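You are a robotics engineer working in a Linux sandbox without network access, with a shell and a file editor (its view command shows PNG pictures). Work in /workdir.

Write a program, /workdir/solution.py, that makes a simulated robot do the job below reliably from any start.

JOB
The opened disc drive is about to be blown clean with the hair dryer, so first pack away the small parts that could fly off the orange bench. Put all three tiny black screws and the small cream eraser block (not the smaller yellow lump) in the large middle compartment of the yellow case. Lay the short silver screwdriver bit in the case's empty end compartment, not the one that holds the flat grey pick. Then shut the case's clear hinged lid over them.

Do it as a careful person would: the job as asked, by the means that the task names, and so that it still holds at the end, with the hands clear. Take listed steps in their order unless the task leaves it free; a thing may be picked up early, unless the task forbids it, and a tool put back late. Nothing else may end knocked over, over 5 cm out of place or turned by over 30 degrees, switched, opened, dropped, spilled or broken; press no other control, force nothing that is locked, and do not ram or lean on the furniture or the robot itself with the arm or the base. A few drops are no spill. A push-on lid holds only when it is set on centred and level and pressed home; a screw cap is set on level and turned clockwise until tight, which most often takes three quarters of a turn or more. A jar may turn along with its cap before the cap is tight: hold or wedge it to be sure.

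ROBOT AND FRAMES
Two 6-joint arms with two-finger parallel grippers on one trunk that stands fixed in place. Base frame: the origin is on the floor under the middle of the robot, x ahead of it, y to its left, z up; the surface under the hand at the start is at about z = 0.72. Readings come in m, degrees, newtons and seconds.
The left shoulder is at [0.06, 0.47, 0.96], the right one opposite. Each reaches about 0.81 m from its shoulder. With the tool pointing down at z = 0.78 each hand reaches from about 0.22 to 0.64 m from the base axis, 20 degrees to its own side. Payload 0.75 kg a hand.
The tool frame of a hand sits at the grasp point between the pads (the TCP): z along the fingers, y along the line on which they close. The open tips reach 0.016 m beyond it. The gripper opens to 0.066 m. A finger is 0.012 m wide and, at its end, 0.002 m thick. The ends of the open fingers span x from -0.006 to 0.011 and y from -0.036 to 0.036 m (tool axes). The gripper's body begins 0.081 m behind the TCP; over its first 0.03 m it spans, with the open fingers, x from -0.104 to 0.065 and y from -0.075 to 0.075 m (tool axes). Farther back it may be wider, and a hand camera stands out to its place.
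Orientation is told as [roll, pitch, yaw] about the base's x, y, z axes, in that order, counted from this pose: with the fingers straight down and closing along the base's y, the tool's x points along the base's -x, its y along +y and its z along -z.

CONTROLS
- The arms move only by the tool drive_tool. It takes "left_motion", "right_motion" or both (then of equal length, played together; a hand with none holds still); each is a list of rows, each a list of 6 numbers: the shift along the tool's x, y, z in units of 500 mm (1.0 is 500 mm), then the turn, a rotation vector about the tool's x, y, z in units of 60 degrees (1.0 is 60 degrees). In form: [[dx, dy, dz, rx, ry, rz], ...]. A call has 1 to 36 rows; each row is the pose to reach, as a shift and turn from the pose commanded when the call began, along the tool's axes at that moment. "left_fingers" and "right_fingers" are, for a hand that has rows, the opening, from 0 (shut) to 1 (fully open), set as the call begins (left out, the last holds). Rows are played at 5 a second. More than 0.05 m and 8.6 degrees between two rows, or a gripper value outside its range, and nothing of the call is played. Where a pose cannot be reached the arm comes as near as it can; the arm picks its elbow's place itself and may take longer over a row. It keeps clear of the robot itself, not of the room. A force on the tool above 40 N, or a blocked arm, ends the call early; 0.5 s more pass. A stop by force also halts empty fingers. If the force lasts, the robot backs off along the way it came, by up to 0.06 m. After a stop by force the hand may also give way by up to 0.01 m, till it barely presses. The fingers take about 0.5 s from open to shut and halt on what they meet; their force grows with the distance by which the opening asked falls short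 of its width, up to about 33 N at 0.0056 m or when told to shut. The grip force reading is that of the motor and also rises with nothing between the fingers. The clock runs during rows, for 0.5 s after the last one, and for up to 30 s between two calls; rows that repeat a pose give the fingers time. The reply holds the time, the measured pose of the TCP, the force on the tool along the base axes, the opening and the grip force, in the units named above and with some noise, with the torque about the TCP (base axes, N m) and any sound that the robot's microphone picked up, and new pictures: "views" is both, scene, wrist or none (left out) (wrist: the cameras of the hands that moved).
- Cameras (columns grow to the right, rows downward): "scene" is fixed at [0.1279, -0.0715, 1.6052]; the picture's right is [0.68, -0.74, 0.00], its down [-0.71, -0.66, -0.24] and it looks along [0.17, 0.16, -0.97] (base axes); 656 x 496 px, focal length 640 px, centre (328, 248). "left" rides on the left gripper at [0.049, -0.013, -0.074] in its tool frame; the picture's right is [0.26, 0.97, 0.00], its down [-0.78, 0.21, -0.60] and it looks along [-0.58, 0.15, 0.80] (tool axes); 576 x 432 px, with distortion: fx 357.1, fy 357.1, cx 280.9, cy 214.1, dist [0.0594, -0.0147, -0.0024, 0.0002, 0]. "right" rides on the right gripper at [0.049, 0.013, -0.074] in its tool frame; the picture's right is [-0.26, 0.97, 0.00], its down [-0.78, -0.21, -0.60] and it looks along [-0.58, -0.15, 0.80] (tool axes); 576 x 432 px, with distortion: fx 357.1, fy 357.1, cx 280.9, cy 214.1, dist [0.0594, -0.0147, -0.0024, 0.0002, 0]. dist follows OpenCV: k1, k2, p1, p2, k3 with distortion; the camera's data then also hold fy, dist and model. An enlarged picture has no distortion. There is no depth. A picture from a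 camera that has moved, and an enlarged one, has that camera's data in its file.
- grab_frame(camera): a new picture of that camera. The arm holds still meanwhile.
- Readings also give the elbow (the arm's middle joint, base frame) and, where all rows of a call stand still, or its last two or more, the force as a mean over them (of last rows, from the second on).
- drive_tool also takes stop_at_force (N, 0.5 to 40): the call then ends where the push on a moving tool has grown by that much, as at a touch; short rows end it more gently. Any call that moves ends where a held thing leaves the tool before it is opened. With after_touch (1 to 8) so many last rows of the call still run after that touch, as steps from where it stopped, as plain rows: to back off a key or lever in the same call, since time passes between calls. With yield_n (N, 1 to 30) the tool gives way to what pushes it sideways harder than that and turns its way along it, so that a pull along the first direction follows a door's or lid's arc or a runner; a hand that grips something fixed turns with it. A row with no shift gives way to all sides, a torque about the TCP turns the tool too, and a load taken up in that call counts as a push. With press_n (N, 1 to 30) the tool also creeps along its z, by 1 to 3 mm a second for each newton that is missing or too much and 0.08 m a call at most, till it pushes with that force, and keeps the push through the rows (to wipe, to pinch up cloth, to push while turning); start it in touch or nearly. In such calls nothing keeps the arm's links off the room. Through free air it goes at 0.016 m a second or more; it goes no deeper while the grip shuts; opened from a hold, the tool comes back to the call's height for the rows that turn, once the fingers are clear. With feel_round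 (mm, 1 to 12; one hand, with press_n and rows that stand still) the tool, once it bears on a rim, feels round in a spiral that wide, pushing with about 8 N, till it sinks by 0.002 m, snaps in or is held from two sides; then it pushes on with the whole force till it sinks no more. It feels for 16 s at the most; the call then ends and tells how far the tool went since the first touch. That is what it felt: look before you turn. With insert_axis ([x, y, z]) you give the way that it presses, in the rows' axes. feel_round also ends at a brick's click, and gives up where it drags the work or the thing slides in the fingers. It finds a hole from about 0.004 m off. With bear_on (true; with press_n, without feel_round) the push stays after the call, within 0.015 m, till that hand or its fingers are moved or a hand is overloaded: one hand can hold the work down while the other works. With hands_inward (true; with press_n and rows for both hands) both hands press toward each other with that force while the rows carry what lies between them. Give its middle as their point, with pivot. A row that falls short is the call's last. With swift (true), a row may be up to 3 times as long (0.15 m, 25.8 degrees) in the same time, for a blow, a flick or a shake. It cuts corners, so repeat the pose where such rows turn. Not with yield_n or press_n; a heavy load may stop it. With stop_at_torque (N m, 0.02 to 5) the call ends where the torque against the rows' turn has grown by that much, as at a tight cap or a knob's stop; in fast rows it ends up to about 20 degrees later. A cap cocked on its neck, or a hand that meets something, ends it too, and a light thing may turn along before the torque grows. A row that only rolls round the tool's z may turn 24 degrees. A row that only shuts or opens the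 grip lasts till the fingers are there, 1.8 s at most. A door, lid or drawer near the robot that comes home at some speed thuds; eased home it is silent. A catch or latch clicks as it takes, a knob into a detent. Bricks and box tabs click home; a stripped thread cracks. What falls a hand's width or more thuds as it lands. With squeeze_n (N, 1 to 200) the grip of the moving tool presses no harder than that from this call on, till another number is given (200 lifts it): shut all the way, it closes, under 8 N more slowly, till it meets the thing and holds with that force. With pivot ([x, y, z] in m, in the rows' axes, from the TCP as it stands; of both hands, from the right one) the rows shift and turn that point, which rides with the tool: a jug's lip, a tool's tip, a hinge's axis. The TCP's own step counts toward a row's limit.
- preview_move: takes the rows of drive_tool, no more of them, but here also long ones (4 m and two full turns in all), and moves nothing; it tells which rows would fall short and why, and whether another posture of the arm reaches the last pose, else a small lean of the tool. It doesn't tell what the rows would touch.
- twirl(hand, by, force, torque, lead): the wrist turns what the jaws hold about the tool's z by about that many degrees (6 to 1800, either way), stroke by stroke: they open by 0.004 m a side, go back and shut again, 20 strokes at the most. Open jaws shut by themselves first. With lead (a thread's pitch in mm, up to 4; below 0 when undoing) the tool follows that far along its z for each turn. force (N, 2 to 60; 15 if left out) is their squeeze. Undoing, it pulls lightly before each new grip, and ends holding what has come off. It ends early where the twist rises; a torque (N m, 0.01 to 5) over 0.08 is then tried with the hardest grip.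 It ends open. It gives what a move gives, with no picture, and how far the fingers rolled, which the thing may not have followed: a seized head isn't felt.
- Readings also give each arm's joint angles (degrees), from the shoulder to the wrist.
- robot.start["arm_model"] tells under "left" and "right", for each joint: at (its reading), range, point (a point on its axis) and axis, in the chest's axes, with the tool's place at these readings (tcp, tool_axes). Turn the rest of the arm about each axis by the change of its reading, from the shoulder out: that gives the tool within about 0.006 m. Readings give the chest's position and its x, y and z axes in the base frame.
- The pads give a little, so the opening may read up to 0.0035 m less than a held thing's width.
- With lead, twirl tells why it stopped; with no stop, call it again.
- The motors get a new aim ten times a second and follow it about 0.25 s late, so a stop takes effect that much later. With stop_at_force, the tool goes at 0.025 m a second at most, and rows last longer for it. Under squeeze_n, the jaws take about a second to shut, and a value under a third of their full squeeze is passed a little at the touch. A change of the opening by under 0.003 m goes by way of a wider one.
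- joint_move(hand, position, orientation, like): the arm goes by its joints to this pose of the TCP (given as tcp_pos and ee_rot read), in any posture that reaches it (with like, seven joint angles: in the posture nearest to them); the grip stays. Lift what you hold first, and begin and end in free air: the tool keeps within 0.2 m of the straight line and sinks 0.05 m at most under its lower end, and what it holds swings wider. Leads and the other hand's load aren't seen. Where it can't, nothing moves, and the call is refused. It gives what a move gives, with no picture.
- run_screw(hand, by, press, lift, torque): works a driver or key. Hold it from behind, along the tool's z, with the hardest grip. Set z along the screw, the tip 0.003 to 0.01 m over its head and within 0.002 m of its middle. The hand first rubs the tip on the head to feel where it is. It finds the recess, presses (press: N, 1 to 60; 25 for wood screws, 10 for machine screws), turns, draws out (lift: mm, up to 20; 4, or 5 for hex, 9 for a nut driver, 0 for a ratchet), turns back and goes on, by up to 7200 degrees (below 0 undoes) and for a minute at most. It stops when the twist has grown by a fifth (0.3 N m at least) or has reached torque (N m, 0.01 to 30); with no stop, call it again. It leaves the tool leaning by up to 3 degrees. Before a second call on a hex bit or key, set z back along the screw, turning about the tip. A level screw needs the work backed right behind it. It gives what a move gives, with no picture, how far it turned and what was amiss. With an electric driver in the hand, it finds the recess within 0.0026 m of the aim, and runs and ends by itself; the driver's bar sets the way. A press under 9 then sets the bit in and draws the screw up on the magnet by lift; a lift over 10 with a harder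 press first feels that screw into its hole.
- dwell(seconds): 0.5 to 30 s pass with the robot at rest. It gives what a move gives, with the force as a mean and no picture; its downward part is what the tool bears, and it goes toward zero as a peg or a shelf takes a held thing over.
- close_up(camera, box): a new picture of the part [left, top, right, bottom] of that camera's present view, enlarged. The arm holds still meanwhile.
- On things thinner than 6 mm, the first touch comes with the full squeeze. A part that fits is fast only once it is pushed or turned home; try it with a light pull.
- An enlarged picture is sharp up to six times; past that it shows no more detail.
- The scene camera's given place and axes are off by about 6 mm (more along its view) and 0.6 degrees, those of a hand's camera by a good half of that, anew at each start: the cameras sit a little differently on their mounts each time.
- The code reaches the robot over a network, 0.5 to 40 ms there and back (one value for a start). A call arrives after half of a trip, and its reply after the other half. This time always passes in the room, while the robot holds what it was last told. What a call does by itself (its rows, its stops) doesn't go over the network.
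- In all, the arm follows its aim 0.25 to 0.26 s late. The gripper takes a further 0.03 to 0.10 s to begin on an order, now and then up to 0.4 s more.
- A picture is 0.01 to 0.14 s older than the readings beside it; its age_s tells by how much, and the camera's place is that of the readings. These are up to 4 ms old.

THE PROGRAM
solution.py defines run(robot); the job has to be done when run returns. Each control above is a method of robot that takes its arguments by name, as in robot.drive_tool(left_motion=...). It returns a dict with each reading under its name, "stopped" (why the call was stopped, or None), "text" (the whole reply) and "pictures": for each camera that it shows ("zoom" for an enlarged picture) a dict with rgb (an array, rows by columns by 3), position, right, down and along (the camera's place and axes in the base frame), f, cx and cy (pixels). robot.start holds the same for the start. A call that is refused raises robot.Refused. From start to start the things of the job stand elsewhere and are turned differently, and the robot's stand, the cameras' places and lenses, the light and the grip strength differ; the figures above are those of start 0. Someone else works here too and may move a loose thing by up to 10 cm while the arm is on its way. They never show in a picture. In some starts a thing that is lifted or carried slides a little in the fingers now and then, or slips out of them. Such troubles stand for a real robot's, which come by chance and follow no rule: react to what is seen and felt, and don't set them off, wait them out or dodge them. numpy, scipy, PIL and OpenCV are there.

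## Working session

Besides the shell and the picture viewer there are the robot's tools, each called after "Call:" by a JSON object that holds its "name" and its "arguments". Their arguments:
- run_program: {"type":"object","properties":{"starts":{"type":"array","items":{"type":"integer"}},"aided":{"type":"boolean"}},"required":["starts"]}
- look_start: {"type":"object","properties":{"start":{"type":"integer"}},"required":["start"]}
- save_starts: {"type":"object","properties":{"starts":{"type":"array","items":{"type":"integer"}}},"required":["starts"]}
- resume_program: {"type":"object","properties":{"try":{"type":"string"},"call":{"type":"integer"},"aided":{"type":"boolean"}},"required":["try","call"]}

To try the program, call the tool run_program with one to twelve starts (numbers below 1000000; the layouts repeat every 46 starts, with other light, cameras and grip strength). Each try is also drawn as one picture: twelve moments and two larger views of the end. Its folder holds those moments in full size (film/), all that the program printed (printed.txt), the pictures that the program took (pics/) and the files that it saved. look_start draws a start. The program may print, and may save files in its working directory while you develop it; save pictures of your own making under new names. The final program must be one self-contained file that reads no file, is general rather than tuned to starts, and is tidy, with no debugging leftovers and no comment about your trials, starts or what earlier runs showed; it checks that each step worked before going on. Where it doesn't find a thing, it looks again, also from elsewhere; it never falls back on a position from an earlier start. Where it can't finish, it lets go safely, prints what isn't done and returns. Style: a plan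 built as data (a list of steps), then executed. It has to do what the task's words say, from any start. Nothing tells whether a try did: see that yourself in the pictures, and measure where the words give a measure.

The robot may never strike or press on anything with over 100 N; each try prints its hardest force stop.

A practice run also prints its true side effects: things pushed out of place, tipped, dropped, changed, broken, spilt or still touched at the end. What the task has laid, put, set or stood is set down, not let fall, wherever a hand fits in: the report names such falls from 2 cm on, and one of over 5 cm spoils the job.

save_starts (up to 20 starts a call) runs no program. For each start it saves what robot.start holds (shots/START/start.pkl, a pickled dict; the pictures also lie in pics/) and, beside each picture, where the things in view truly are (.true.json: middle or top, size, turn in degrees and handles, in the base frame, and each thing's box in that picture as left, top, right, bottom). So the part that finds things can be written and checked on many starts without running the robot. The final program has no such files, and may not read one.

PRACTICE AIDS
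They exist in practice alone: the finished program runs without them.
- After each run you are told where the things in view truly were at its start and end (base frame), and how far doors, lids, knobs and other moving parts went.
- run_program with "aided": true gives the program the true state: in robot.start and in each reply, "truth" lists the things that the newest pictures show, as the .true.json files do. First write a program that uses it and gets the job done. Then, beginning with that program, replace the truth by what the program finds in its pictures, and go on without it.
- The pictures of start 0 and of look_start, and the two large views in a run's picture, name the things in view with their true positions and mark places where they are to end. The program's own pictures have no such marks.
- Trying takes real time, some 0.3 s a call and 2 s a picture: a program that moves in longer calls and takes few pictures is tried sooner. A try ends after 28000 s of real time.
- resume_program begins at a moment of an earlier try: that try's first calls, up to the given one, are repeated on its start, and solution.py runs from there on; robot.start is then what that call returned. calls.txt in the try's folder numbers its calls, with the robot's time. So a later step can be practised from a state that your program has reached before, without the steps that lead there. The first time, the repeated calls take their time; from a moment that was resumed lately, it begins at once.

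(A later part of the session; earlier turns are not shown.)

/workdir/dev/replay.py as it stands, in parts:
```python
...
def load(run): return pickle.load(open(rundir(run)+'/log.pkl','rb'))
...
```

Call:
{"name": "run_program", "arguments": {"starts": [117,124,129,131,139,140,143,146,147,149], "aided": true}}

```text
start 117: the program ran to its end; ended at 1872 s after 1669 calls; force stops 0; side effects: none; picture: runs/053_start117/film.png
truly, at the start (base frame, m): laptop screw middle [0.314, 0.16, 0.723], turned 147.0 degrees; screw case middle well top [0.457, 0.002, 0.723], turned -45.0 degrees; eraser middle [0.367, 0.139, 0.723], turned 32.0 degrees; driver bit middle [0.367, -0.08, 0.723], turned -175.0 degrees; screw case near well top [0.428, -0.027, 0.723], turned -45.0 degrees; clear case lid middle [0.499, -0.033, 0.774], turned to 110.0 degrees (shut 0.0, open 180.0); screw case middle [0.46, 0.007, 0.729], turned -45.0 degrees; prying pick middle [0.48, 0.048, 0.724], turned -45.0 degrees; hair dryer cord middle [0.669, -0.042, 0.726]; red meter plug middle [0.307, 0.401, 0.758], turned -57.0 degrees; near memory clip middle [0.604, 0.198, 0.748], turned to 0.0 degrees (shut 0.0, open 4.0); test lead middle [0.27, 0.377, 0.73]; laser sled middle [0.565, 0.333, 0.76], slid to 0.0 (shut 0.0, open 0.016); zero knob middle [0.351, 0.433, 0.755], turned to -0.0 degrees (shut -90.0, open 90.0); network plug middle [0.245, 0.395, 0.724], turned -92.0 degrees; memory module middle [0.623, 0.227, 0.746], turned -40.0 degrees
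truly, at the end (base frame, m): laptop screw middle [0.316, 0.155, 0.722], turned -156.0 degrees; laptop screw middle [0.311, -0.016, 0.723], turned -179.0 degrees; eraser middle [0.367, 0.139, 0.723], turned 32.0 degrees; driver bit middle [0.367, -0.08, 0.723], turned -175.0 degrees; screw case near well top [0.428, -0.027, 0.723], turned -45.0 degrees; clear case lid middle [0.499, -0.033, 0.774], turned to 110.0 degrees (shut 0.0, open 180.0); screw case middle [0.46, 0.007, 0.729], turned -45.0 degrees; prying pick middle [0.48, 0.048, 0.724], turned -45.0 degrees; near memory clip middle [0.604, 0.198, 0.748], turned to 0.0 degrees (shut 0.0, open 4.0); hair dryer cord middle [0.669, -0.042, 0.726]; black laptop lid middle [0.611, 0.23, 0.723], turned to -0.0 degrees (shut 0.0, open 125.0); opened laptop middle [0.612, 0.231, 0.74], turned -40.0 degrees; memory module middle [0.623, 0.227, 0.746], turned -40.0 degrees; test lead middle [0.27, 0.377, 0.73]; mains tester middle [0.731, 0.079, 0.727], turned 50.0 degrees; network plug middle [0.245, 0.395, 0.724], turned -92.0 degrees
truly, parts that move: clear case lid turns from 0 (shut) to 180 (open) degrees: 110 at the start, 110 to 110 on the way, 110 at the end; near memory clip turns from 0 (shut) to 4 (open) degrees: 0 at the start, 0 to 0 on the way, 0 at the end; laser sled slides from 0 (shut) to 16 (open) mm: 0 at the start, 0 to 0 on the way, 0 at the end; zero knob turns from -90 (shut) to 90 (open) degrees: -0 at the start, -0 to -0 on the way, -0 at the end; range dial turns from 0 (shut) to 330 (open) degrees: -0 at the start, -0 to -0 on the way, -0 at the end; black laptop lid turns from 0 (shut) to 125 (open) degrees: -0 at the start, -0 to -0 on the way, -0 at the end; far memory clip turns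 from 0 (shut) to 4 (open) degrees: 0 at the start, 0 to 0 on the way, 0 at the end

start 124: the program ran to its end; ended at 1499 s after 1263 calls; force stops 0; side effects: none; picture: runs/053_start124/film.png
truly, at the start (base frame, m): laptop screw middle [0.414, 0.153, 0.723], turned 88.0 degrees; screw case middle well top [0.375, -0.072, 0.723], turned -90.0 degrees; laptop screw middle [0.441, -0.315, 0.723], turned -100.0 degrees; eraser middle [0.349, 0.143, 0.723], turned -124.0 degrees; driver bit middle [0.421, 0.054, 0.723], turned 17.0 degrees; screw case near well top [0.333, -0.072, 0.723], turned -90.0 degrees; clear case lid middle [0.38, -0.126, 0.774], turned to 110.0 degrees (shut 0.0, open 180.0); hair dryer cord middle [0.493, -0.253, 0.726]; screw case middle [0.38, -0.07, 0.729], turned -90.0 degrees; prying pick middle [0.424, -0.055, 0.724], turned -90.0 degrees; mains tester middle [0.623, -0.211, 0.727], turned 5.0 degrees; flat screwdriver middle [0.665, -0.221, 0.729], turned 12.0 degrees; near memory clip middle [0.617, -0.038, 0.748], turned to 0.0 degrees (shut 0.0, open 4.0); test lead middle [0.507, 0.325, 0.73]; network plug middle [0.503, 0.356, 0.724], turned -137.0 degrees; memory module middle [0.651, -0.03, 0.746], turned -85.0 degrees
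truly, at the end (base frame, m): laptop screw middle [0.431, 0.132, 0.722], turned 11.0 degrees; screw case middle well top [0.375, -0.072, 0.723], turned -90.0 degrees; eraser middle [0.349, 0.143, 0.723], turned -124.0 degrees; driver bit middle [0.421, 0.054, 0.723], turned 17.0 degrees; screw case near well top [0.333, -0.072, 0.723], turned -90.0 degrees; clear case lid middle [0.38, -0.126, 0.774], turned to 110.0 degrees (shut 0.0, open 180.0); network plug middle [0.503, 0.356, 0.724], turned -137.0 degrees; test lead middle [0.507, 0.325, 0.73]; hair dryer cord middle [0.493, -0.253, 0.726]; white network cable middle [0.547, 0.482, 0.736]; white usb lead middle [0.551, 0.479, 0.734]; rosin lump middle [0.592, -0.443, 0.744], turned -90.0 degrees; charger cable middle [0.551, 0.529, 0.726]; test lead middle [0.607, 0.364, 0.748]; zero knob middle [0.604, 0.308, 0.755], turned to -0.0 degrees (shut -90.0, open 90.0); solder coil middle [0.621, -0.467, 0.746], turned -90.0 degrees
truly, parts that move: clear case lid turns from 0 (shut) to 180 (open) degrees: 110 at the start, 110 to 110 on the way, 110 at the end; near memory clip turns from 0 (shut) to 4 (open) degrees: 0 at the start, 0 to 0 on the way, 0 at the end; zero knob turns from -90 (shut) to 90 (open) degrees: -0 at the start, -0 to -0 on the way, -0 at the end; silver laptop lid turns from 0 (shut) to 130 (open) degrees: -0 at the start, -0 to -0 on the way, -0 at the end; black laptop lid turns from 0 (shut) to 125 (open) degrees: -0 at the start, -0 to -0 on the way, -0 at the end; far memory clip turns from 0 (shut) to 4 (open) degrees: 0 at the start, 0 to 0 on the way, 0 at the end; laser sled slides from 0 (shut) to 16 (open) mm: 0 at the start, 0 to 0 on the way, 0 at the end; tweezer arm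 turns from 0 (shut) to 3 (open) degrees: -0 at the start, -0 to -0 on the way, -0 at the end

start 129: the program ran to its end; ended at 1505 s after 1320 calls; force stops 0; side effects: none; picture: runs/053_start129/film.png
truly, at the start (base frame, m): screw case middle well top [0.475, -0.072, 0.723], turned -90.0 degrees; laptop screw middle [0.5, -0.314, 0.723], turned 102.0 degrees; eraser middle [0.435, 0.051, 0.723], turned -116.0 degrees; driver bit middle [0.343, 0.081, 0.723], turned -94.0 degrees; screw case near well top [0.433, -0.072, 0.723], turned -90.0 degrees; clear case lid middle [0.48, -0.126, 0.774], turned to 110.0 degrees (shut 0.0, open 180.0); hair dryer cord middle [0.593, -0.253, 0.726]; screw case middle [0.48, -0.07, 0.729], turned -90.0 degrees; prying pick middle [0.524, -0.055, 0.724], turned -90.0 degrees; mains tester middle [0.722, -0.211, 0.727], turned 5.0 degrees; flat screwdriver middle [0.765, -0.221, 0.729], turned 11.0 degrees; near memory clip middle [0.717, -0.038, 0.748], turned to 0.0 degrees (shut 0.0, open 4.0); rosin lump middle [0.692, -0.443, 0.744], turned -90.0 degrees; memory module middle [0.751, -0.03, 0.746], turned -85.0 degrees; opened laptop middle [0.746, -0.019, 0.74], turned -85.0 degrees; solder coil middle [0.721, -0.467, 0.746], turned -90.0 degrees
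truly, at the end (base frame, m): screw case middle well top [0.475, -0.072, 0.723], turned -90.0 degrees; eraser middle [0.435, 0.051, 0.723], turned -116.0 degrees; driver bit middle [0.343, 0.081, 0.723], turned -94.0 degrees; screw case near well top [0.433, -0.072, 0.723], turned -90.0 degrees; clear case lid middle [0.48, -0.126, 0.774], turned to 110.0 degrees (shut 0.0, open 180.0); floor fan vanes middle [0.283, -0.664, 0.99], turned to 0.0 degrees (shut 0.0, open 180.0); network plug middle [0.603, 0.356, 0.724], turned -137.0 degrees; test lead middle [0.607, 0.325, 0.73]; hair dryer cord middle [0.593, -0.253, 0.726]
truly, parts that move: clear case lid turns from 0 (shut) to 180 (open) degrees: 110 at the start, 110 to 110 on the way, 110 at the end; near memory clip turns from 0 (shut) to 4 (open) degrees: 0 at the start, 0 to 0 on the way, 0 at the end; black laptop lid turns from 0 (shut) to 125 (open) degrees: -0 at the start, -0 to -0 on the way, -0 at the end; far memory clip turns from 0 (shut) to 4 (open) degrees: 0 at the start, 0 to 0 on the way, 0 at the end; laser sled slides from 0 (shut) to 16 (open) mm: 0 at the start, 0 to 0 on the way, 0 at the end; silver laptop lid turns from 0 (shut) to 130 (open) degrees: -0 at the start, -0 to -0 on the way, -0 at the end; tweezer arm turns from 0 (shut) to 3 (open) degrees: -0 at the start, -0 to -0 on the way, -0 at the end; zero knob turns from -90 (shut) to 90 (open) degrees: -0 at the start, -0 to -0 on the way, -0 at the end

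start 131: the program ran to its end; ended at 1228 s after 1092 calls; force stops 0; side effects: screw is still touched; screw was dropped, not set down; picture: runs/053_start131/film.png
truly, at the start (base frame, m): laptop screw middle [0.399, 0.147, 0.723], turned 73.0 degrees; screw case middle well top [0.493, -0.033, 0.723], turned -45.0 degrees; eraser middle [0.332, 0.103, 0.723], turned -135.0 degrees; driver bit middle [0.338, -0.061, 0.723], turned -95.0 degrees; screw case near well top [0.463, -0.062, 0.723], turned -45.0 degrees; clear case lid middle [0.535, -0.068, 0.774], turned to 110.0 degrees (shut 0.0, open 180.0); screw case middle [0.495, -0.028, 0.729], turned -45.0 degrees; red meter plug middle [0.343, 0.366, 0.758], turned -57.0 degrees; prying pick middle [0.515, 0.013, 0.724], turned -45.0 degrees; test lead middle [0.305, 0.341, 0.73]; zero knob middle [0.386, 0.398, 0.755], turned to -0.0 degrees (shut -90.0, open 90.0); laser sled middle [0.6, 0.298, 0.76], slid to 0.0 (shut 0.0, open 0.016); near memory clip middle [0.64, 0.162, 0.748], turned to 0.0 degrees (shut 0.0, open 4.0); range dial middle [0.343, 0.417, 0.756], turned to -0.0 degrees (shut 0.0, open 330.0); drive spindle middle [0.638, 0.289, 0.76], turned to -0.0 degrees (shut 0.0, open 360.0); disc tray middle [0.628, 0.304, 0.756], slid to 0.0 (shut 0.0, open 0.095)
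truly, at the end (base frame, m): laptop screw middle [0.412, 0.147, 0.722], turned 98.0 degrees; screw case middle well top [0.493, -0.033, 0.723], turned -45.0 degrees; eraser middle [0.332, 0.103, 0.723], turned -135.0 degrees; driver bit middle [0.338, -0.061, 0.723], turned -95.0 degrees; screw case near well top [0.463, -0.062, 0.723], turned -45.0 degrees; clear case lid middle [0.535, -0.068, 0.774], turned to 110.0 degrees (shut 0.0, open 180.0); range dial middle [0.343, 0.417, 0.756], turned to -0.0 degrees (shut 0.0, open 330.0); red meter plug middle [0.343, 0.366, 0.758], turned -57.0 degrees; test lead middle [0.349, 0.439, 0.748]; zero knob middle [0.386, 0.398, 0.755], turned to -0.0 degrees (shut -90.0, open 90.0); test lead middle [0.305, 0.341, 0.73]; multimeter middle [0.375, 0.436, 0.737], turned -57.0 degrees; network plug middle [0.28, 0.36, 0.724], turned -92.0 degrees; white network cable middle [0.223, 0.481, 0.736]; white usb lead middle [0.227, 0.481, 0.734]; phone plug middle [0.317, 0.494, 0.723], turned -40.0 degrees
truly, parts that move: clear case lid turns from 0 (shut) to 180 (open) degrees: 110 at the start, 110 to 110 on the way, 110 at the end; zero knob turns from -90 (shut) to 90 (open) degrees: -0 at the start, -0 to -0 on the way, -0 at the end; laser sled slides from 0 (shut) to 16 (open) mm: 0 at the start, 0 to 0 on the way, 0 at the end; near memory clip turns from 0 (shut) to 4 (open) degrees: 0 at the start, 0 to 0 on the way, 0 at the end; range dial turns from 0 (shut) to 330 (open) degrees: -0 at the start, -0 to -0 on the way, -0 at the end; drive spindle turns from 0 (shut) to 360 (open) degrees: -0 at the start, -0 to -0 on the way, -0 at the end; disc tray slides from 0 (shut) to 95 (open) mm: 0 at the start, 0 to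 0 on the way, 0 at the end; black laptop lid turns from 0 (shut) to 125 (open) degrees: -0 at the start, -0 to -0 on the way, -0 at the end

start 139: the program ran to its end; ended at 1440 s after 1231 calls; force stops 1, the hardest at 40 N; side effects: none; picture: runs/053_start139/film.png
truly, at the start (base frame, m): screw case middle well top [0.475, -0.072, 0.723], turned -90.0 degrees; laptop screw middle [0.474, -0.009, 0.723], turned 175.0 degrees; eraser middle [0.549, 0.126, 0.723], turned -89.0 degrees; driver bit middle [0.369, -0.043, 0.723], turned -61.0 degrees; screw case near well top [0.433, -0.072, 0.723], turned -90.0 degrees; clear case lid middle [0.48, -0.126, 0.774], turned to 110.0 degrees (shut 0.0, open 180.0); screw case middle [0.48, -0.07, 0.729], turned -90.0 degrees; prying pick middle [0.524, -0.055, 0.724], turned -90.0 degrees; test lead middle [0.607, 0.325, 0.73]; red meter plug middle [0.651, 0.316, 0.758], turned -102.0 degrees; network plug middle [0.603, 0.356, 0.724], turned -137.0 degrees; near memory clip middle [0.717, -0.038, 0.748], turned to 0.0 degrees (shut 0.0, open 4.0); zero knob middle [0.704, 0.308, 0.755], turned to -0.0 degrees (shut -90.0, open 90.0); hair dryer cord middle [0.593, -0.253, 0.726]; range dial middle [0.687, 0.352, 0.756], turned to -0.0 degrees (shut 0.0, open 330.0); memory module middle [0.751, -0.03, 0.746], turned -85.0 degrees
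truly, at the end (base frame, m): screw case middle well top [0.475, -0.072, 0.723], turned -90.0 degrees; laptop screw middle [0.523, -0.005, 0.722], turned -86.0 degrees; eraser middle [0.549, 0.126, 0.723], turned -89.0 degrees; driver bit middle [0.369, -0.043, 0.723], turned -61.0 degrees; screw case near well top [0.433, -0.072, 0.723], turned -90.0 degrees; clear case lid middle [0.48, -0.126, 0.774], turned to 110.1 degrees (shut 0.0, open 180.0); floor fan vanes middle [0.284, -0.664, 0.99], turned to 0.0 degrees (shut 0.0, open 180.0); network plug middle [0.603, 0.356, 0.724], turned -137.0 degrees; test lead middle [0.607, 0.325, 0.73]; hair dryer cord middle [0.593, -0.253, 0.726]; phone plug middle [0.62, 0.518, 0.726], turned 98.0 degrees; red meter plug middle [0.651, 0.316, 0.758], turned -102.0 degrees
truly, parts that move: clear case lid turns from 0 (shut) to 180 (open) degrees: 110 at the start, 110 to 110.1 on the way, 110.1 at the end; near memory clip turns from 0 (shut) to 4 (open) degrees: 0 at the start, 0 to 0 on the way, 0 at the end; zero knob turns from -90 (shut) to 90 (open) degrees: -0 at the start, -0 to -0 on the way, -0 at the end; range dial turns from 0 (shut) to 330 (open) degrees: -0 at the start, -0 to -0 on the way, -0 at the end; black laptop lid turns from 0 (shut) to 125 (open) degrees: -0 at the start, -0 to -0 on the way, -0 at the end; laser sled slides from 0 (shut) to 16 (open) mm: 0 at the start, 0 to 0 on the way, 0 at the end; far memory clip turns from 0 (shut) to 4 (open) degrees: 0 at the start, 0 to 0 on the way, 0 at the end; drive spindle turns from 0 (shut) to 360 (open) degrees: -0 at the start, -0 to -0 on the way, -0 at the end

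start 140: the program ran to its end; ended at 984 s after 821 calls; force stops 0; side effects: none; picture: runs/053_start140/film.png
truly, at the start (base frame, m): screw case middle well top [0.457, 0.003, 0.723], turned -45.0 degrees; laptop screw middle [0.577, -0.089, 0.723], turned -178.0 degrees; eraser middle [0.351, 0.151, 0.723], turned 111.0 degrees; driver bit middle [0.374, 0.019, 0.723], turned 41.0 degrees; screw case near well top [0.428, -0.027, 0.723], turned -45.0 degrees; clear case lid middle [0.499, -0.032, 0.774], turned to 110.0 degrees (shut 0.0, open 180.0); screw case middle [0.46, 0.007, 0.729], turned -45.0 degrees; red meter plug middle [0.307, 0.401, 0.758], turned -57.0 degrees; test lead middle [0.27, 0.377, 0.73]; zero knob middle [0.351, 0.433, 0.755], turned to -0.0 degrees (shut -90.0, open 90.0); prying pick middle [0.48, 0.049, 0.724], turned -45.0 degrees; laser sled middle [0.565, 0.333, 0.76], slid to 0.0 (shut 0.0, open 0.016); range dial middle [0.307, 0.452, 0.756], turned to -0.0 degrees (shut 0.0, open 330.0); network plug middle [0.245, 0.395, 0.724], turned -92.0 degrees; near memory clip middle [0.604, 0.198, 0.748], turned to 0.0 degrees (shut 0.0, open 4.0); drive spindle middle [0.602, 0.324, 0.76], turned to -0.0 degrees (shut 0.0, open 360.0)
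truly, at the end (base frame, m): screw case middle well top [0.457, 0.003, 0.723], turned -45.0 degrees; eraser middle [0.352, 0.151, 0.723], turned 112.0 degrees; driver bit middle [0.374, 0.019, 0.723], turned 41.0 degrees; screw case near well top [0.428, -0.027, 0.723], turned -45.0 degrees; clear case lid middle [0.499, -0.032, 0.774], turned to 110.0 degrees (shut 0.0, open 180.0); red meter plug middle [0.307, 0.401, 0.758], turned -57.0 degrees; range dial middle [0.307, 0.452, 0.756], turned to -0.0 degrees (shut 0.0, open 330.0); zero knob middle [0.351, 0.433, 0.755], turned to -0.0 degrees (shut -90.0, open 90.0); test lead middle [0.313, 0.475, 0.748]; test lead middle [0.27, 0.377, 0.73]; multimeter middle [0.339, 0.471, 0.737], turned -57.0 degrees; network plug middle [0.245, 0.395, 0.724], turned -92.0 degrees; phone plug middle [0.282, 0.529, 0.723], turned -40.0 degrees; white usb lead middle [0.192, 0.516, 0.734]; white network cable middle [0.187, 0.516, 0.736]; test probe middle [0.313, 0.557, 0.733], turned 39.0 degrees
truly, parts that move: clear case lid turns from 0 (shut) to 180 (open) degrees: 110 at the start, 110 to 110 on the way, 110 at the end; zero knob turns from -90 (shut) to 90 (open) degrees: -0 at the start, -0 to -0 on the way, -0 at the end; laser sled slides from 0 (shut) to 16 (open) mm: 0 at the start, 0 to 0 on the way, 0 at the end; range dial turns from 0 (shut) to 330 (open) degrees: -0 at the start, -0 to -0 on the way, -0 at the end; near memory clip turns from 0 (shut) to 4 (open) degrees: 0 at the start, 0 to 0 on the way, 0 at the end; drive spindle turns from 0 (shut) to 360 (open) degrees: -0 at the start, -0 to -0 on the way, -0 at the end; black laptop lid turns from 0 (shut) to 125 (open) degrees: -0 at the start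, -0 to -0 on the way, -0 at the end; far memory clip turns from 0 (shut) to 4 (open) degrees: 0 at the start, 0 to 0 on the way, 0 at the end

start 143: the program ran to its end; ended at 1338 s after 1149 calls; force stops 0; side effects: none; picture: runs/053_start143/film.png
truly, at the start (base frame, m): laptop screw middle [0.453, 0.063, 0.723], turned 111.0 degrees; screw case middle well top [0.492, -0.033, 0.723], turned -45.0 degrees; laptop screw middle [0.399, 0.065, 0.723], turned 38.0 degrees; eraser middle [0.447, 0.091, 0.723], turned -136.0 degrees; driver bit middle [0.339, -0.122, 0.723], turned -91.0 degrees; screw case near well top [0.463, -0.062, 0.723], turned -45.0 degrees; clear case lid middle [0.535, -0.068, 0.774], turned to 110.0 degrees (shut 0.0, open 180.0); prying pick middle [0.515, 0.013, 0.724], turned -45.0 degrees; screw case middle [0.495, -0.028, 0.729], turned -45.0 degrees; red meter plug middle [0.343, 0.366, 0.758], turned -57.0 degrees; test lead middle [0.306, 0.341, 0.73]; near memory clip middle [0.64, 0.162, 0.748], turned to 0.0 degrees (shut 0.0, open 4.0); laser sled middle [0.601, 0.297, 0.76], slid to 0.0 (shut 0.0, open 0.016); zero knob middle [0.386, 0.398, 0.755], turned to -0.0 degrees (shut -90.0, open 90.0); memory module middle [0.659, 0.192, 0.746], turned -40.0 degrees; opened laptop middle [0.647, 0.196, 0.74], turned -40.0 degrees
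truly, at the end (base frame, m): laptop screw middle [0.473, 0.072, 0.722], turned 133.0 degrees; screw case middle well top [0.492, -0.033, 0.723], turned -45.0 degrees; laptop screw middle [0.422, 0.074, 0.722], turned -49.0 degrees; eraser middle [0.447, 0.091, 0.723], turned -136.0 degrees; driver bit middle [0.339, -0.122, 0.723], turned -91.0 degrees; screw case near well top [0.463, -0.062, 0.723], turned -45.0 degrees; clear case lid middle [0.535, -0.068, 0.774], turned to 110.0 degrees (shut 0.0, open 180.0); range dial middle [0.343, 0.417, 0.756], turned to -0.0 degrees (shut 0.0, open 330.0); red meter plug middle [0.343, 0.366, 0.758], turned -57.0 degrees; test lead middle [0.349, 0.439, 0.748]; zero knob middle [0.386, 0.398, 0.755], turned to -0.0 degrees (shut -90.0, open 90.0); network plug middle [0.28, 0.36, 0.724], turned -92.0 degrees; test lead middle [0.306, 0.341, 0.73]; multimeter middle [0.375, 0.435, 0.737], turned -57.0 degrees; white network cable middle [0.223, 0.481, 0.736]; white usb lead middle [0.227, 0.481, 0.734]
truly, parts that move: clear case lid turns from 0 (shut) to 180 (open) degrees: 110 at the start, 110 to 110 on the way, 110 at the end; near memory clip turns from 0 (shut) to 4 (open) degrees: 0 at the start, 0 to 0 on the way, 0 at the end; laser sled slides from 0 (shut) to 16 (open) mm: 0 at the start, 0 to 0 on the way, 0 at the end; zero knob turns from -90 (shut) to 90 (open) degrees: -0 at the start, -0 to -0 on the way, -0 at the end; range dial turns from 0 (shut) to 330 (open) degrees: -0 at the start, -0 to -0 on the way, -0 at the end; black laptop lid turns from 0 (shut) to 125 (open) degrees: -0 at the start, -0 to -0 on the way, -0 at the end; far memory clip turns from 0 (shut) to 4 (open) degrees: 0 at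 the start, 0 to 0 on the way, 0 at the end; disc tray slides from 0 (shut) to 95 (open) mm: 0 at the start, 0 to 0 on the way, 0 at the end

start 146: the program ran to its end; ended at 446 s after 380 calls; force stops 0; side effects: none; picture: runs/053_start146/film.png
truly, at the start (base frame, m): laptop screw middle [0.459, 0.055, 0.723], turned 11.0 degrees; screw case middle well top [0.475, -0.072, 0.723], turned -90.0 degrees; laptop screw middle [0.473, -0.151, 0.723], turned 68.0 degrees; eraser middle [0.509, 0.108, 0.723], turned -162.0 degrees; driver bit middle [0.371, -0.003, 0.723], turned -22.0 degrees; screw case near well top [0.433, -0.072, 0.723], turned -90.0 degrees; clear case lid middle [0.48, -0.126, 0.774], turned to 110.0 degrees (shut 0.0, open 180.0); hair dryer cord middle [0.593, -0.253, 0.726]; screw case middle [0.48, -0.07, 0.729], turned -90.0 degrees; test lead middle [0.607, 0.325, 0.73]; red meter plug middle [0.651, 0.316, 0.758], turned -102.0 degrees; network plug middle [0.603, 0.356, 0.724], turned -137.0 degrees; prying pick middle [0.524, -0.055, 0.724], turned -90.0 degrees; mains tester middle [0.722, -0.211, 0.727], turned 5.0 degrees; flat screwdriver middle [0.765, -0.221, 0.729], turned 11.0 degrees; zero knob middle [0.704, 0.308, 0.755], turned to -0.0 degrees (shut -90.0, open 90.0)
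truly, at the end (base frame, m): laptop screw middle [0.205, -0.042, 0.047], turned 173.0 degrees; screw case middle well top [0.475, -0.072, 0.723], turned -90.0 degrees; laptop screw middle [0.459, -0.151, 0.722], turned 93.0 degrees; eraser middle [0.509, 0.108, 0.723], turned -162.0 degrees; driver bit middle [0.371, -0.003, 0.723], turned -22.0 degrees; screw case near well top [0.433, -0.072, 0.723], turned -90.0 degrees; clear case lid middle [0.48, -0.126, 0.774], turned to 110.0 degrees (shut 0.0, open 180.0); floor fan vanes middle [0.283, -0.664, 0.99], turned to 0.0 degrees (shut 0.0, open 180.0); network plug middle [0.603, 0.356, 0.724], turned -137.0 degrees; test lead middle [0.607, 0.325, 0.73]; hair dryer cord middle [0.593, -0.253, 0.726]; red meter plug middle [0.651, 0.316, 0.758], turned -102.0 degrees; phone plug middle [0.62, 0.517, 0.726], turned 98.0 degrees; black meter plug middle [0.668, 0.396, 0.758], turned -102.0 degrees; white network cable middle [0.648, 0.482, 0.736]; white usb lead middle [0.651, 0.479, 0.734]
truly, parts that move: clear case lid turns from 0 (shut) to 180 (open) degrees: 110 at the start, 110 to 110 on the way, 110 at the end; zero knob turns from -90 (shut) to 90 (open) degrees: -0 at the start, -0 to -0 on the way, -0 at the end; silver laptop lid turns from 0 (shut) to 130 (open) degrees: -0 at the start, -0 to -0 on the way, -0 at the end; near memory clip turns from 0 (shut) to 4 (open) degrees: 0 at the start, 0 to 0 on the way, 0 at the end; black laptop lid turns from 0 (shut) to 125 (open) degrees: -0 at the start, -0 to -0 on the way, -0 at the end; far memory clip turns from 0 (shut) to 4 (open) degrees: 0 at the start, 0 to 0 on the way, 0 at the end; laser sled slides from 0 (shut) to 16 (open) mm: 0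 at the start, 0 to 0 on the way, 0 at the end; range dial turns from 0 (shut) to 330 (open) degrees: -0 at the start, -0 to -0 on the way, -0 at the end

start 147: the program ran to its end; ended at 1922 s after 1654 calls; force stops 1, the hardest at 40 N; side effects: screw on the floor; screw was dropped, not set down; picture: runs/053_start147/film.png
truly, at the start (base frame, m): screw case middle well top [0.457, 0.002, 0.723], turned -45.0 degrees; laptop screw middle [0.549, -0.141, 0.723], turned -106.0 degrees; eraser middle [0.401, 0.066, 0.723], turned -51.0 degrees; driver bit middle [0.238, 0.115, 0.723], turned 154.0 degrees; screw case near well top [0.428, -0.027, 0.723], turned -45.0 degrees; clear case lid middle [0.499, -0.033, 0.774], turned to 110.0 degrees (shut 0.0, open 180.0); laser sled middle [0.565, 0.333, 0.76], slid to 0.0 (shut 0.0, open 0.016); near memory clip middle [0.604, 0.198, 0.748], turned to 0.0 degrees (shut 0.0, open 4.0); drive spindle middle [0.602, 0.324, 0.76], turned to -0.0 degrees (shut 0.0, open 360.0); prying pick middle [0.48, 0.048, 0.724], turned -45.0 degrees; disc tray middle [0.593, 0.339, 0.756], slid to 0.0 (shut 0.0, open 0.095); memory module middle [0.623, 0.227, 0.746], turned -40.0 degrees; disc drive middle [0.603, 0.323, 0.758], turned -56.0 degrees; opened laptop middle [0.612, 0.231, 0.74], turned -40.0 degrees; red meter plug middle [0.307, 0.401, 0.758], turned -57.0 degrees; black laptop lid middle [0.611, 0.23, 0.723], turned to -0.0 degrees (shut 0.0, open 125.0)
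truly, at the end (base frame, m): laptop screw middle [0.375, 0.127, 0.722], turned -175.0 degrees; screw case middle well top [0.457, 0.002, 0.723], turned -45.0 degrees; eraser middle [0.401, 0.066, 0.723], turned -51.0 degrees; driver bit middle [0.238, 0.115, 0.723], turned 154.0 degrees; screw case near well top [0.428, -0.027, 0.723], turned -45.0 degrees; clear case lid middle [0.499, -0.033, 0.774], turned to 110.0 degrees (shut 0.0, open 180.0); prying pick middle [0.48, 0.048, 0.724], turned -45.0 degrees; screw case middle [0.46, 0.007, 0.729], turned -45.0 degrees; test lead middle [0.27, 0.377, 0.73]; red meter plug middle [0.307, 0.401, 0.758], turned -57.0 degrees; near memory clip middle [0.604, 0.198, 0.748], turned to 0.0 degrees (shut 0.0, open 4.0); network plug middle [0.245, 0.395, 0.724], turned -92.0 degrees; laser sled middle [0.565, 0.333, 0.76], slid to 0.0 (shut 0.0, open 0.016); black laptop lid middle [0.611, 0.23, 0.723], turned to -0.0 degrees (shut 0.0, open 125.0); opened laptop middle [0.612, 0.231, 0.74], turned -40.0 degrees; memory module middle [0.623, 0.227, 0.746], turned -40.0 degrees
truly, parts that move: clear case lid turns from 0 (shut) to 180 (open) degrees: 110 at the start, 110 to 110 on the way, 110 at the end; laser sled slides from 0 (shut) to 16 (open) mm: 0 at the start, 0 to 0 on the way, 0 at the end; near memory clip turns from 0 (shut) to 4 (open) degrees: 0 at the start, 0 to 0 on the way, 0 at the end; drive spindle turns from 0 (shut) to 360 (open) degrees: -0 at the start, -0 to -0 on the way, -0 at the end; disc tray slides from 0 (shut) to 95 (open) mm: 0 at the start, 0 to 0 on the way, 0 at the end; black laptop lid turns from 0 (shut) to 125 (open) degrees: -0 at the start, -0 to -0 on the way, -0 at the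 end; range dial turns from 0 (shut) to 330 (open) degrees: -0 at the start, -0 to -0 on the way, -0 at the end; zero knob turns from -90 (shut) to 90 (open) degrees: -0 at the start, -0 to -0 on the way, -0 at the end

start 149: the program ran to its end; ended at 1350 s after 1221 calls; force stops 0; side effects: none; picture: runs/053_start149/film.png
truly, at the start (base frame, m): screw case middle well top [0.475, -0.072, 0.723], turned -90.0 degrees; eraser middle [0.43, 0.124, 0.723], turned 30.0 degrees; driver bit middle [0.45, 0.079, 0.723], turned 126.0 degrees; screw case near well top [0.433, -0.072, 0.723], turned -90.0 degrees; clear case lid middle [0.48, -0.126, 0.774], turned to 110.0 degrees (shut 0.0, open 180.0); screw case middle [0.48, -0.07, 0.729], turned -90.0 degrees; prying pick middle [0.524, -0.055, 0.724], turned -90.0 degrees; hair dryer cord middle [0.593, -0.253, 0.726]; mains tester middle [0.722, -0.211, 0.727], turned 5.0 degrees; test lead middle [0.607, 0.325, 0.73]; flat screwdriver middle [0.765, -0.221, 0.729], turned 11.0 degrees; red meter plug middle [0.651, 0.316, 0.758], turned -102.0 degrees; network plug middle [0.603, 0.356, 0.724], turned -137.0 degrees
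truly, at the end (base frame, m): screw case middle well top [0.475, -0.072, 0.723], turned -90.0 degrees; eraser middle [0.43, 0.124, 0.723], turned 30.0 degrees; driver bit middle [0.45, 0.079, 0.723], turned 126.0 degrees; screw case near well top [0.433, -0.072, 0.723], turned -90.0 degrees; clear case lid middle [0.48, -0.126, 0.774], turned to 110.0 degrees (shut 0.0, open 180.0); floor fan vanes middle [0.283, -0.664, 0.99], turned to 0.0 degrees (shut 0.0, open 180.0); network plug middle [0.603, 0.356, 0.724], turned -137.0 degrees; test lead middle [0.607, 0.325, 0.73]; hair dryer cord middle [0.593, -0.253, 0.726]
truly, parts that move: clear case lid turns from 0 (shut) to 180 (open) degrees: 110 at the start, 110 to 110 on the way, 110 at the end; near memory clip turns from 0 (shut) to 4 (open) degrees: 0 at the start, 0 to 0 on the way, 0 at the end; black laptop lid turns from 0 (shut) to 125 (open) degrees: -0 at the start, -0 to -0 on the way, -0 at the end; laser sled slides from 0 (shut) to 16 (open) mm: 0 at the start, 0 to 0 on the way, 0 at the end; far memory clip turns from 0 (shut) to 4 (open) degrees: 0 at the start, 0 to 0 on the way, 0 at the end; drive spindle turns from 0 (shut) to 360 (open) degrees: -0 at the start, -0 to -0 on the way, -0 at the end; disc tray slides from 0 (shut) to 95 (open) mm: 0 at the start, 0 to 0 on the way, 0 at the end; zero knob turns from -90 (shut) to 90 (open) degrees: -0 at the start, -0 to -0 on the way, -0 at the end
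```

```bash
cd /workdir && cat > dev/t_g18.py <<'E'
import glob,collections,numpy as np,sys
R=[]
for f in sorted(glob.glob('runs/%s_*/dev.txt'%sys.argv[1])):
    for l in open(f):
        if ' TRY ' in l:
            d=eval(l.split(' TRY ',1)[1],{'np':np}); d['run']=f.split('/')[1][-3:]; R.append(d)
for name,sel in (('flat',lambda d:abs(d['pitch'])<=15),('pitched',lambda d:abs(d['pitch'])>15)):
  for m in sorted({d['mode'] for d in R}):
    r=[d for d in R if d['mode']==m and sel(d)]
    print(name,m,len(r),'notok',sum(not d['ok'] for d in r),'left',sum(d['why']=='left' for d in r),'gone',sum(not d['there'] for d in r),'gone&notok',sum(not d['there'] and not d['ok'] for d in r))
for d in R:
    if not d['there'] or d['why']: print(d['run'],d['k'],d['cyc'],d['mode'],d['pitch'],d['seq'],d['why'][:20],d['ok'],d['moved'])
E
python dev/t_g18.py 053
```

```text
flat plain 361 notok 135 left 0 gone 9 gone&notok 7
flat shut12 363 notok 8 left 0 gone 6 gone&notok 4
flat shut3 369 notok 9 left 0 gone 5 gone&notok 3
pitched plain 172 notok 56 left 0 gone 5 gone&notok 5
pitched shut12 167 notok 11 left 0 gone 11 gone&notok 9
pitched shut3 167 notok 14 left 2 gone 14 gone&notok 11
117 1013 14 shut3 -35 [(0.8, 30.7)]  True (0.19, False, 3.0)
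117 1059 6 shut3 35 [(0.1, 3.4)]  False (0.63, False, 4.6)
117 1108 5 shut3 -35 [(0.0, 0.1)]  False (0.2, False, 5.7)
117 1286 14 shut3 35 [(0.0, 0.0)]  False (0.54, False, 4.0)
117 1474 9 shut12 25 [(0.8, 31.1)]  True (0.77, True, 5.1)
117 1543 4 shut3 -35 [(1.3, 12.1)]  True (0.41, False, 4.2)
117 1665 13 plain 25 [(2.2, 0.2)]  False (0.79, True, 5.7)
124 669 14 shut3 0 [(1.8, 3.9)]  True (0.47, False, 3.5)
124 823 4 shut12 0 [(1.3, 12.7)]  True (0.84, False, 0.3)
124 878 4 plain 0 [(2.0, 3.8)]  True (0.83, False, 0.9)
124 920 4 shut3 -45 [(1.8, 3.9)]  True (0.31, True, 4.3)
124 1160 9 shut12 25 [(0.0, 11.1)]  False (0.1, False, 5.7)
124 1226 7 shut3 35 [(0.0, 13.8)]  False (0.33, False, 4.9)
129 319 8 shut12 30 [(0.0, 0.2)]  False (0.24, False, 5.1)
129 392 2 plain 0 [(2.3, 0.0)]  False (0.2, False, 4.5)
129 472 12 plain 0 [(2.3, 0.1)]  False (0.85, False, 2.2)
129 980 0 shut3 35 [(0.0, 6.7)]  False (0.56, False, 5.7)
129 1042 9 shut12 25 [(0.8, 30.2)]  True (0.57, False, 4.5)
129 1079 3 plain -45 [(2.3, 0.0)]  False (0.32, False, 4.9)
129 1282 0 plain -45 [(0.8, 0.1)]  False (0.19, False, 5.1)
131 100 2 shut3 40 [] left False (0.93, True, 4.0)
131 107 3 plain 40 [(2.0, 0.1)]  False (0.61, False, 4.1)
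131 242 14 plain -5 [(2.2, 0.1)]  False (0.9, False, 2.5)
131 851 14 plain 0 [(1.8, 4.4)]  True (0.82, False, 4.9)
131 928 7 plain -5 [(2.2, 0.0)]  False (0.91, False, 1.6)
131 1012 7 shut3 25 [(0.0, 18.5)]  False (0.06, False, 4.3)
131 1053 3 shut12 -45 [(0.0, 19.8)]  False (0.47, True, 4.7)
139 73 5 shut3 -15 [(0.0, 0.1)]  False (0.76, False, 4.0)
139 797 1 shut12 20 [] force False (0.93, True, 1.3)
139 951 13 shut12 20 [(0.0, 2.5)]  False (0.0, True, 5.7)
139 981 1 shut3 -45 [(0.0, 0.1)]  False (0.45, False, 4.4)
139 1142 0 shut12 -45 [(0.0, 0.1)]  False (0.23, True, 4.8)
139 1195 0 shut3 -25 [(0.0, 0.4)]  False (0.26, False, 4.2)
140 115 5 shut3 20 [(0.0, 10.7)]  False (0.85, False, 4.3)
140 321 14 shut12 0 [(1.0, 27.6)]  True (0.83, False, 4.5)
140 543 8 plain 25 [(1.4, 0.1)]  False (0.08, False, 4.1)
140 754 0 shut12 0 [(0.0, 22.1)]  False (0.09, False, 5.7)
140 782 0 shut12 0 [(0.0, 7.4)]  False (0.07, False, 5.6)
143 848 3 shut3 -5 [(0.0, 8.1)]  False (0.4, False, 5.7)
143 1136 4 shut12 -45 [(0.0, 1.5)]  False (0.55, False, 4.2)
146 63 2 shut3 20 [] left False (0.03, False, 4.5)
146 249 1 shut12 0 [(0.0, 1.0)]  False (0.53, True, 1.6)
146 276 0 shut3 0 [(0.0, 16.0)]  False (0.08, False, 4.7)
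146 363 3 shut12 25 [(0.0, 16.7)]  False (0.0, True, 5.7)
147 452 0 shut12 0 [(0.0, 4.4)]  False (0.1, False, 4.8)
147 660 6 shut3 -10 [] force False (0.92, True, 3.1)
147 679 8 plain -10 [(2.0, 0.0)]  False (0.23, True, 5.7)
147 1650 10 shut12 35 [(0.2, 0.0)]  False (0.0, True, 4.4)
149 101 12 plain 0 [(2.2, 0.0)]  False (0.82, False, 1.1)
149 158 5 plain 0 [(2.2, 0.0)]  False (0.82, False, 1.8)
149 467 9 shut3 -5 [(0.9, 3.1)]  True (0.87, False, 1.7)
149 1044 11 shut12 35 [(0.0, 0.2)]  False (0.07, False, 4.2)
149 1119 1 shut3 25 [(0.0, 0.1)]  False (0.79, False, 4.7)
```

```bash
cd /workdir && for x in "129 392" "147 679" "140 543" "129 1079" "129 1282"; do set -- $x; echo == $x; awk -v k=$2 '$1>=k-45 && $1<=k+45 && ($2=="survey"||$2=="grip"||$2=="!!"||$2=="TROUBLE")' runs/053_start$1/dev.txt | cut -c1-230; done; cat dev/calls.py; python dev/calls.py 053_start147 672 684
```

```text
== 129 392
358 survey [492.41 -69.28] 0.1 lid 111 s(517,-308|0.29) s(670,-212|0.37) s(529,53|0.28) s(485,184|0.31) b(484,-447|0.37) b(535,-447|0.36) e(447,52|0.05) b(355,82|0.02)
358 grip screw [485.75 184.75] left [210.   0.   0.] t 0.7
409 survey [492.39 -69.27] 0.2 lid 111 s(517,-308|0.28) s(670,-212|0.37) s(529,53|0.28) s(567,125|0.46) b(535,-447|0.36) e(447,52|0.05) b(355,82|0.02)
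409 grip screw [ 517.  -308.5] right [270.   0.   0.] t 0.6
== 147 679
661    !! stopped in row 5 (right hand): the force on the tool passed its limit at 40 N (the readings are from after the stop); the commanded pose is now the measured one ['stopped in row 5 (right hand): the force on the tool pass
661 TROUBLE the right arm stopped: stopped in row 5 (right hand): the force on the tool passed its limit at 40 N (the readings are from after the stop); the commanded pose is now the measured one
681    !! None ['heard: thud']
696 survey [454.16   3.22] 44.9 lid 109 s(346,156|0.21) s(410,245|0.48) e(395,62|0.08) b(232,111|0.03)
696 grip screw [346.25 156.75] left [195.   0.   0.] t 1.7
== 140 543
498 survey [452.25   8.24] 45.3 lid 109 s(572,-82|0.21) s(219,41|0.17) s(324,128|0.21) s(284,408|0.60) b(367,20|0.01) e(343,152|0.04)
498 grip screw [219.3   41.35] left [210.  25.   0.] t 1.7
561 survey [452.26   8.26] 45.3 lid 109 s(572,-83|0.21) s(232,39|0.26) s(324,128|0.22) s(284,409|0.60) b(367,20|0.01) e(343,152|0.04)
561 grip screw [232.   39.5] left [180.  20.   0.] t 1.9
564 grip screw [230.74  37.93] left [195.  20.   0.] t 1.4
582 survey [452.26   8.24] 45.3 lid 109 s(572,-83|0.21) s(232,39|0.26) s(324,128|0.22) s(284,408|0.60) b(367,20|0.01) e(343,152|0.04)
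582 grip screw [324.5 128.5] left [120.   0.   0.] t 1.5
== 129 1079
1059 survey [492.41 -69.26] 0.2 lid 111 s(517,-316|0.24) s(670,-212|0.37) s(529,53|0.28) s(567,125|0.46) b(484,-447|0.37) b(535,-447|0.36) e(447,52|0.05) b(355,82|0.02)
1059 grip screw [ 517.38 -316.38] right [270. -45.   0.] t 0.4
1096 survey [492.41 -69.26] 0.2 lid 111 s(518,-317|0.28) s(670,-212|0.37) s(529,53|0.28) s(567,124|0.47) b(484,-447|0.37) b(535,-447|0.36) e(447,52|0.05) b(355,82|0.02)
1096 grip screw [ 518.88 -317.38] right [210.  25.   0.] t 0.5
== 129 1282
1269 survey [492.42 -69.28] 0.1 lid 111 s(521,-315|0.24) s(670,-212|0.37) s(529,53|0.28) s(567,125|0.46) b(484,-447|0.37) b(535,-447|0.36) e(447,52|0.05) b(355,82|0.02)
1269 grip screw [ 521.25 -315.  ] right [ 30. -45.   0.] t 0.3
1299 survey [492.41 -69.28] 0.1 lid 111 s(505,-306|0.28) s(670,-212|0.36) s(529,53|0.28) s(567,125|0.47) b(484,-447|0.37) b(535,-447|0.36) e(447,52|0.05) b(355,82|0.02)
1299 grip screw [ 505.83 -306.7 ] right [195. -25.   0.] t 0.5
1302 grip screw [ 509.63 -307.46] right [180. -25.   0.] t 0.4
1320 survey [492.4  -69.27] 0.1 lid 111 s(505,-306|0.29) s(670,-212|0.37) s(529,53|0.28) s(567,124|0.47) b(535,-447|0.36) e(447,52|0.05) b(355,82|0.02)
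"""calls.py run from to : brief list of calls"""
import sys;sys.path.insert(0,'/workdir/dev')
from replay import *
np.set_printoptions(precision=1,suppress=True,linewidth=200)
L=load(sys.argv[1])
for i in range(int(sys.argv[2]),min(len(L),int(sys.argv[3])+1)):
    n,kw,r,x=L[i]
    s=x.get('side')
    if n=='drive_tool':
        s='left' if 'left_motion' in kw else 'right'
        print(i,s[0],len(kw[s+'_motion']),{k:round(v,3) for k,v in kw.items() if 'motion' not in k},x.get('by'),'tip',(x['tip']-[0,0,.72])*1000 if 'tip' in x else None,'err',x.get('err'),'tcp',np.array(r[s+'_tcp_pos'])*1000,'F',np.array(r[s+'_force']),'gap',round(r[s+'_finger_gap']*1000,1),r[s+'_finger_force'],r['stopped'] or '',r.get('heard') or '')
    else: print(i,n,x.get('by'))
672 r 2 {'squeeze_n': 200, 'right_fingers': 0.235} None tip None err None tcp [ 556.9 -133.5  738.3] F [-5.9 -4.5  0. ] gap 16.0 0.0  
673 r 2 {} settle/trial tip [ 553.  -137.8    4.4] err [0.4 0.5 0.9] tcp [ 556.2 -132.   739.2] F [-12.2  -8.7  -0.4] gap 16.0 0.0  
674 r 2 {} settle/trial tip [ 552.7 -138.3    2.4] err [ 0.2 -0.1 -1.1] tcp [ 556.  -132.5  737.2] F [-18.  -13.9   4.2] gap 16.0 0.0  
675 r 2 {} settle/trial tip [ 551.6 -138.     2.3] err [-0.9  0.3 -1.2] tcp [ 554.9 -132.1  737.1] F [ 6.   4.7 -7.6] gap 16.0 0.1  
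676 r 2 {} settle/trial tip [ 552.1 -138.3    2.6] err [-0.4 -0.1 -0.9] tcp [ 555.4 -132.5  737.4] F [21.7 16.9 -8.1] gap 16.0 0.1  
677 r 2 {} settle/trial tip [ 552.6 -138.5    3. ] err [ 0.1 -0.2 -0.5] tcp [ 555.9 -132.7  737.8] F [ 7.5  5.6 -7.1] gap 16.0 0.1  
678 r 2 {} settle/trial tip [ 553.7 -137.9    4.2] err [1.1 0.4 0.7] tcp [ 556.9 -132.1  739. ] F [-0.2  0.3 -7.4] gap 16.0 0.1  
679 r 2 {} settle/trial tip [ 552.4 -137.5    3.4] err [-0.1  0.8 -0.1] tcp [ 555.7 -131.7  738.2] F [3.7 2.  4.4] gap 16.0 0.0  
680 r 5 {'squeeze_n': 200, 'right_fingers': 0.02} None tip None err None tcp [ 555.7 -131.4  738.7] F [-10.1  -6.6   0.1] gap 2.0 0.0  
681 r 2 {'squeeze_n': 200, 'right_fingers': 0.235} None tip None err None tcp [ 555.8 -131.5  739. ] F [-5.5 -4.1 -1. ] gap 16.0 0.1  thud
682 close_up trial
683 r 8 {} glide/g tip [ 547.2 -141.4   41.9] err [ 0.5  0.5 -1. ] tcp [ 550.7 -135.8  776.7] F [19.  14.2 -8. ] gap 16.0 0.0  
684 r 8 {} move/travel tip [ 545.2 -143.1  132.9] err [-1.9 -1.6 -2.1] tcp [ 549.4 -137.9  867.7] F [ 0.2  0.  -7.9] gap 16.0 0.1  
```

```bash
cd /workdir && python - <<'E'
import pickle,numpy as np,collections
L=pickle.load(open('runs/053_start147/log.pkl','rb'))
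for i in (680,682):
    n,kw,r,x=L[i]; print(n,[k for k in r]); print(r['text'][:1500])
import glob
for f in sorted(glob.glob('runs/053_*/log.pkl')):
    L=pickle.load(open(f,'rb')); out=[]
    for i,(n,kw,r,x) in enumerate(L):
        for s in ('left','right'):
            if n=='drive_tool' and abs(kw.get(s+'_fingers',9)-1.35/66)<1e-4 and 'clock' in L[i-1][2]:
                out.append((s[0],round(r['clock']-L[i-1][2]['clock'],1),'ok' if r[s+'_finger_force']>1.2 else 'no'))
    print(f[5:17],sorted(collections.Counter(out).items()))
E
```

```text
drive_tool ['stopped', 'text', 'clock', 'left_tcp_pos', 'left_ee_rot', 'left_force', 'left_mean force', 'left_ft_torque', 'left_finger_gap', 'left_finger_force', 'left_joint angles', 'left_elbow', 'right_tcp_pos', 'right_ee_rot', 'right_force', 'right_mean force', 'right_ft_torque', 'right_finger_gap', 'right_finger_force', 'right_joint angles', 'right_elbow', "right joints allow a turn about the tool's z of", 'chest position', 'chest axes', 'stops so far', 'truth', 'pictures']
clock: 773.1
left_tcp_pos: [0.2824, 0.405, 0.9803]
left_ee_rot: [0.6, 0.0, -1.1]
left_force: [1.8, -0.6, 0.7]
left_mean force: [1.72, -0.86, 0.46]
left_ft_torque: [0.06, 0.11, 0.01]
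left_finger_gap: 0.066
left_finger_force: 0.1
left_joint angles: [16.8, -21.9, 0.0, 127.5, -0.6, 74.6, 15.9]
left_elbow: [0.0059, 0.4859, 1.261]
right_tcp_pos: [0.5557, -0.1314, 0.7387]
right_ee_rot: [-1.7, -10.9, 32.0]
right_force: [-10.1, -6.6, 0.1]
right_mean force: [-5.7, -3.95, -0.96]
right_ft_torque: [0.16, -0.38, -0.02]
right_finger_gap: 0.002
right_finger_force: 0.0
right_joint angles: [35.1, 60.0, 0.0, 54.4, -2.8, 54.9, 4.6]
right_elbow: [0.297, -0.3041, 1.059]
right joints allow a turn about the tool's z of: [170.0, -180.0]
chest position: [0.0, 0.0001, 0.96]
chest axes: [[1.0, 0.0, 0.0], [0.0, 1.0, 0.0], [0.0, 0.0, 1.0]]
stops so far: 1, the hardest at 40 N
close_up ['stopped', 'text', '2.94 times; it has an f, cx and cy of its own', 'truth', 'pictures']
2.94 times; it has an f, cx and cy of its own
053_start117 [(('l', 1.5, 'no'), 26), (('l', 1.5, 'ok'), 25), (('l', 1.6, 'no'), 3), (('l', 1.6, 'ok'), 4), (('l', 1.7, 'ok'), 2), (('l', 1.9, 'no'), 2), (('l', 2.0, 'no'), 1), (('l', 2.0, 'ok'), 6), (('l', 2.1, 'ok'), 1), (('l', 2.4, 'ok'), 1), (('r', 1.5, 'no'), 2), (('r', 1.5, 'ok'), 3), (('r', 1.6, 'ok'), 1), (('r', 2.1, 'ok'), 1)]
053_start124 [(('l', 1.5, 'no'), 3), (('l', 1.5, 'ok'), 20), (('l', 1.6, 'ok'), 2), (('l', 2.0, 'ok'), 1), (('l', 2.1, 'no'), 1), (('r', 1.5, 'no'), 1), (('r', 1.5, 'ok'), 19), (('r', 1.6, 'no'), 1), (('r', 1.6, 'ok'), 5), (('r', 1.9, 'ok'), 2), (('r', 2.0, 'no'), 1), (('r', 2.1, 'no'), 1)]
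053_start129 [(('l', 1.5, 'no'), 1), (('r', 1.5, 'no'), 25), (('r', 1.5, 'ok'), 14), (('r', 1.6, 'no'), 7), (('r', 1.6, 'ok'), 2), (('r', 2.0, 'ok'), 3), (('r', 2.1, 'no'), 1), (('r', 2.1, 'ok'), 1)]
053_start131 [(('l', 1.5, 'no'), 5), (('l', 1.5, 'ok'), 6), (('l', 1.6, 'no'), 3), (('l', 1.6, 'ok'), 2), (('l', 2.0, 'ok'), 2), (('l', 2.1, 'ok'), 3), (('l', 2.2, 'ok'), 1), (('r', 1.5, 'no'), 8), (('r', 1.5, 'ok'), 3), (('r', 1.6, 'no'), 3), (('r', 1.6, 'ok'), 2), (('r', 2.0, 'no'), 1), (('r', 2.0, 'ok'), 1)]
053_start139 [(('l', 1.5, 'no'), 5), (('l', 1.5, 'ok'), 4), (('l', 1.6, 'no'), 4), (('l', 1.6, 'ok'), 4), (('l', 1.8, 'ok'), 1), (('l', 1.9, 'no'), 1), (('l', 2.0, 'no'), 2), (('l', 2.0, 'ok'), 1), (('l', 2.1, 'ok'), 2), (('l', 2.2, 'ok'), 1), (('r', 1.5, 'no'), 3), (('r', 1.5, 'ok'), 10), (('r', 1.6, 'no'), 2), (('r', 1.6, 'ok'), 5), (('r', 2.1, 'no'), 2), (('r', 2.1, 'ok'), 1), (('r', 2.2, 'ok'), 1), (('r', 2.3, 'ok'), 1)]
053_start140 [(('l', 1.5, 'no'), 7), (('l', 1.5, 'ok'), 5), (('l', 1.6, 'no'), 6), (('l', 1.6, 'ok'), 6), (('l', 2.0, 'ok'), 2), (('l', 2.1, 'ok'), 3), (('l', 2.2, 'ok'), 1), (('r', 2.1, 'ok'), 1)]
053_start143 [(('l', 1.5, 'no'), 2), (('l', 1.5, 'ok'), 35), (('l', 1.6, 'ok'), 2), (('l', 1.9, 'ok'), 1), (('l', 2.0, 'no'), 2), (('l', 2.0, 'ok'), 4), (('l', 2.2, 'ok'), 1), (('r', 1.5, 'ok'), 3), (('r', 1.6, 'ok'), 1)]
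053_start146 [(('r', 1.5, 'no'), 1), (('r', 1.5, 'ok'), 6), (('r', 1.6, 'no'), 1), (('r', 1.6, 'ok'), 1), (('r', 2.1, 'ok'), 1)]
053_start147 [(('l', 1.5, 'no'), 13), (('l', 1.5, 'ok'), 29), (('l', 1.6, 'no'), 6), (('l', 1.6, 'ok'), 4), (('l', 1.9, 'ok'), 2), (('l', 2.0, 'no'), 1), (('l', 2.0, 'ok'), 2), (('l', 2.1, 'ok'), 2), (('l', 2.2, 'ok'), 1), (('r', 1.5, 'no'), 8), (('r', 1.5, 'ok'), 8), (('r', 1.6, 'ok'), 1), (('r', 1.7, 'no'), 1), (('r', 2.0, 'no'), 1), (('r', 2.0, 'ok'), 1), (('r', 2.1, 'ok'), 1)]
053_start149 [(('r', 1.5, 'no'), 8), (('r', 1.5, 'ok'), 15), (('r', 1.6, 'no'), 5), (('r', 1.6, 'ok'), 5), (('r', 2.0, 'no'), 2), (('r', 2.0, 'ok'), 2), (('r', 2.1, 'ok'), 2), (('r', 2.2, 'no'), 1)]
```

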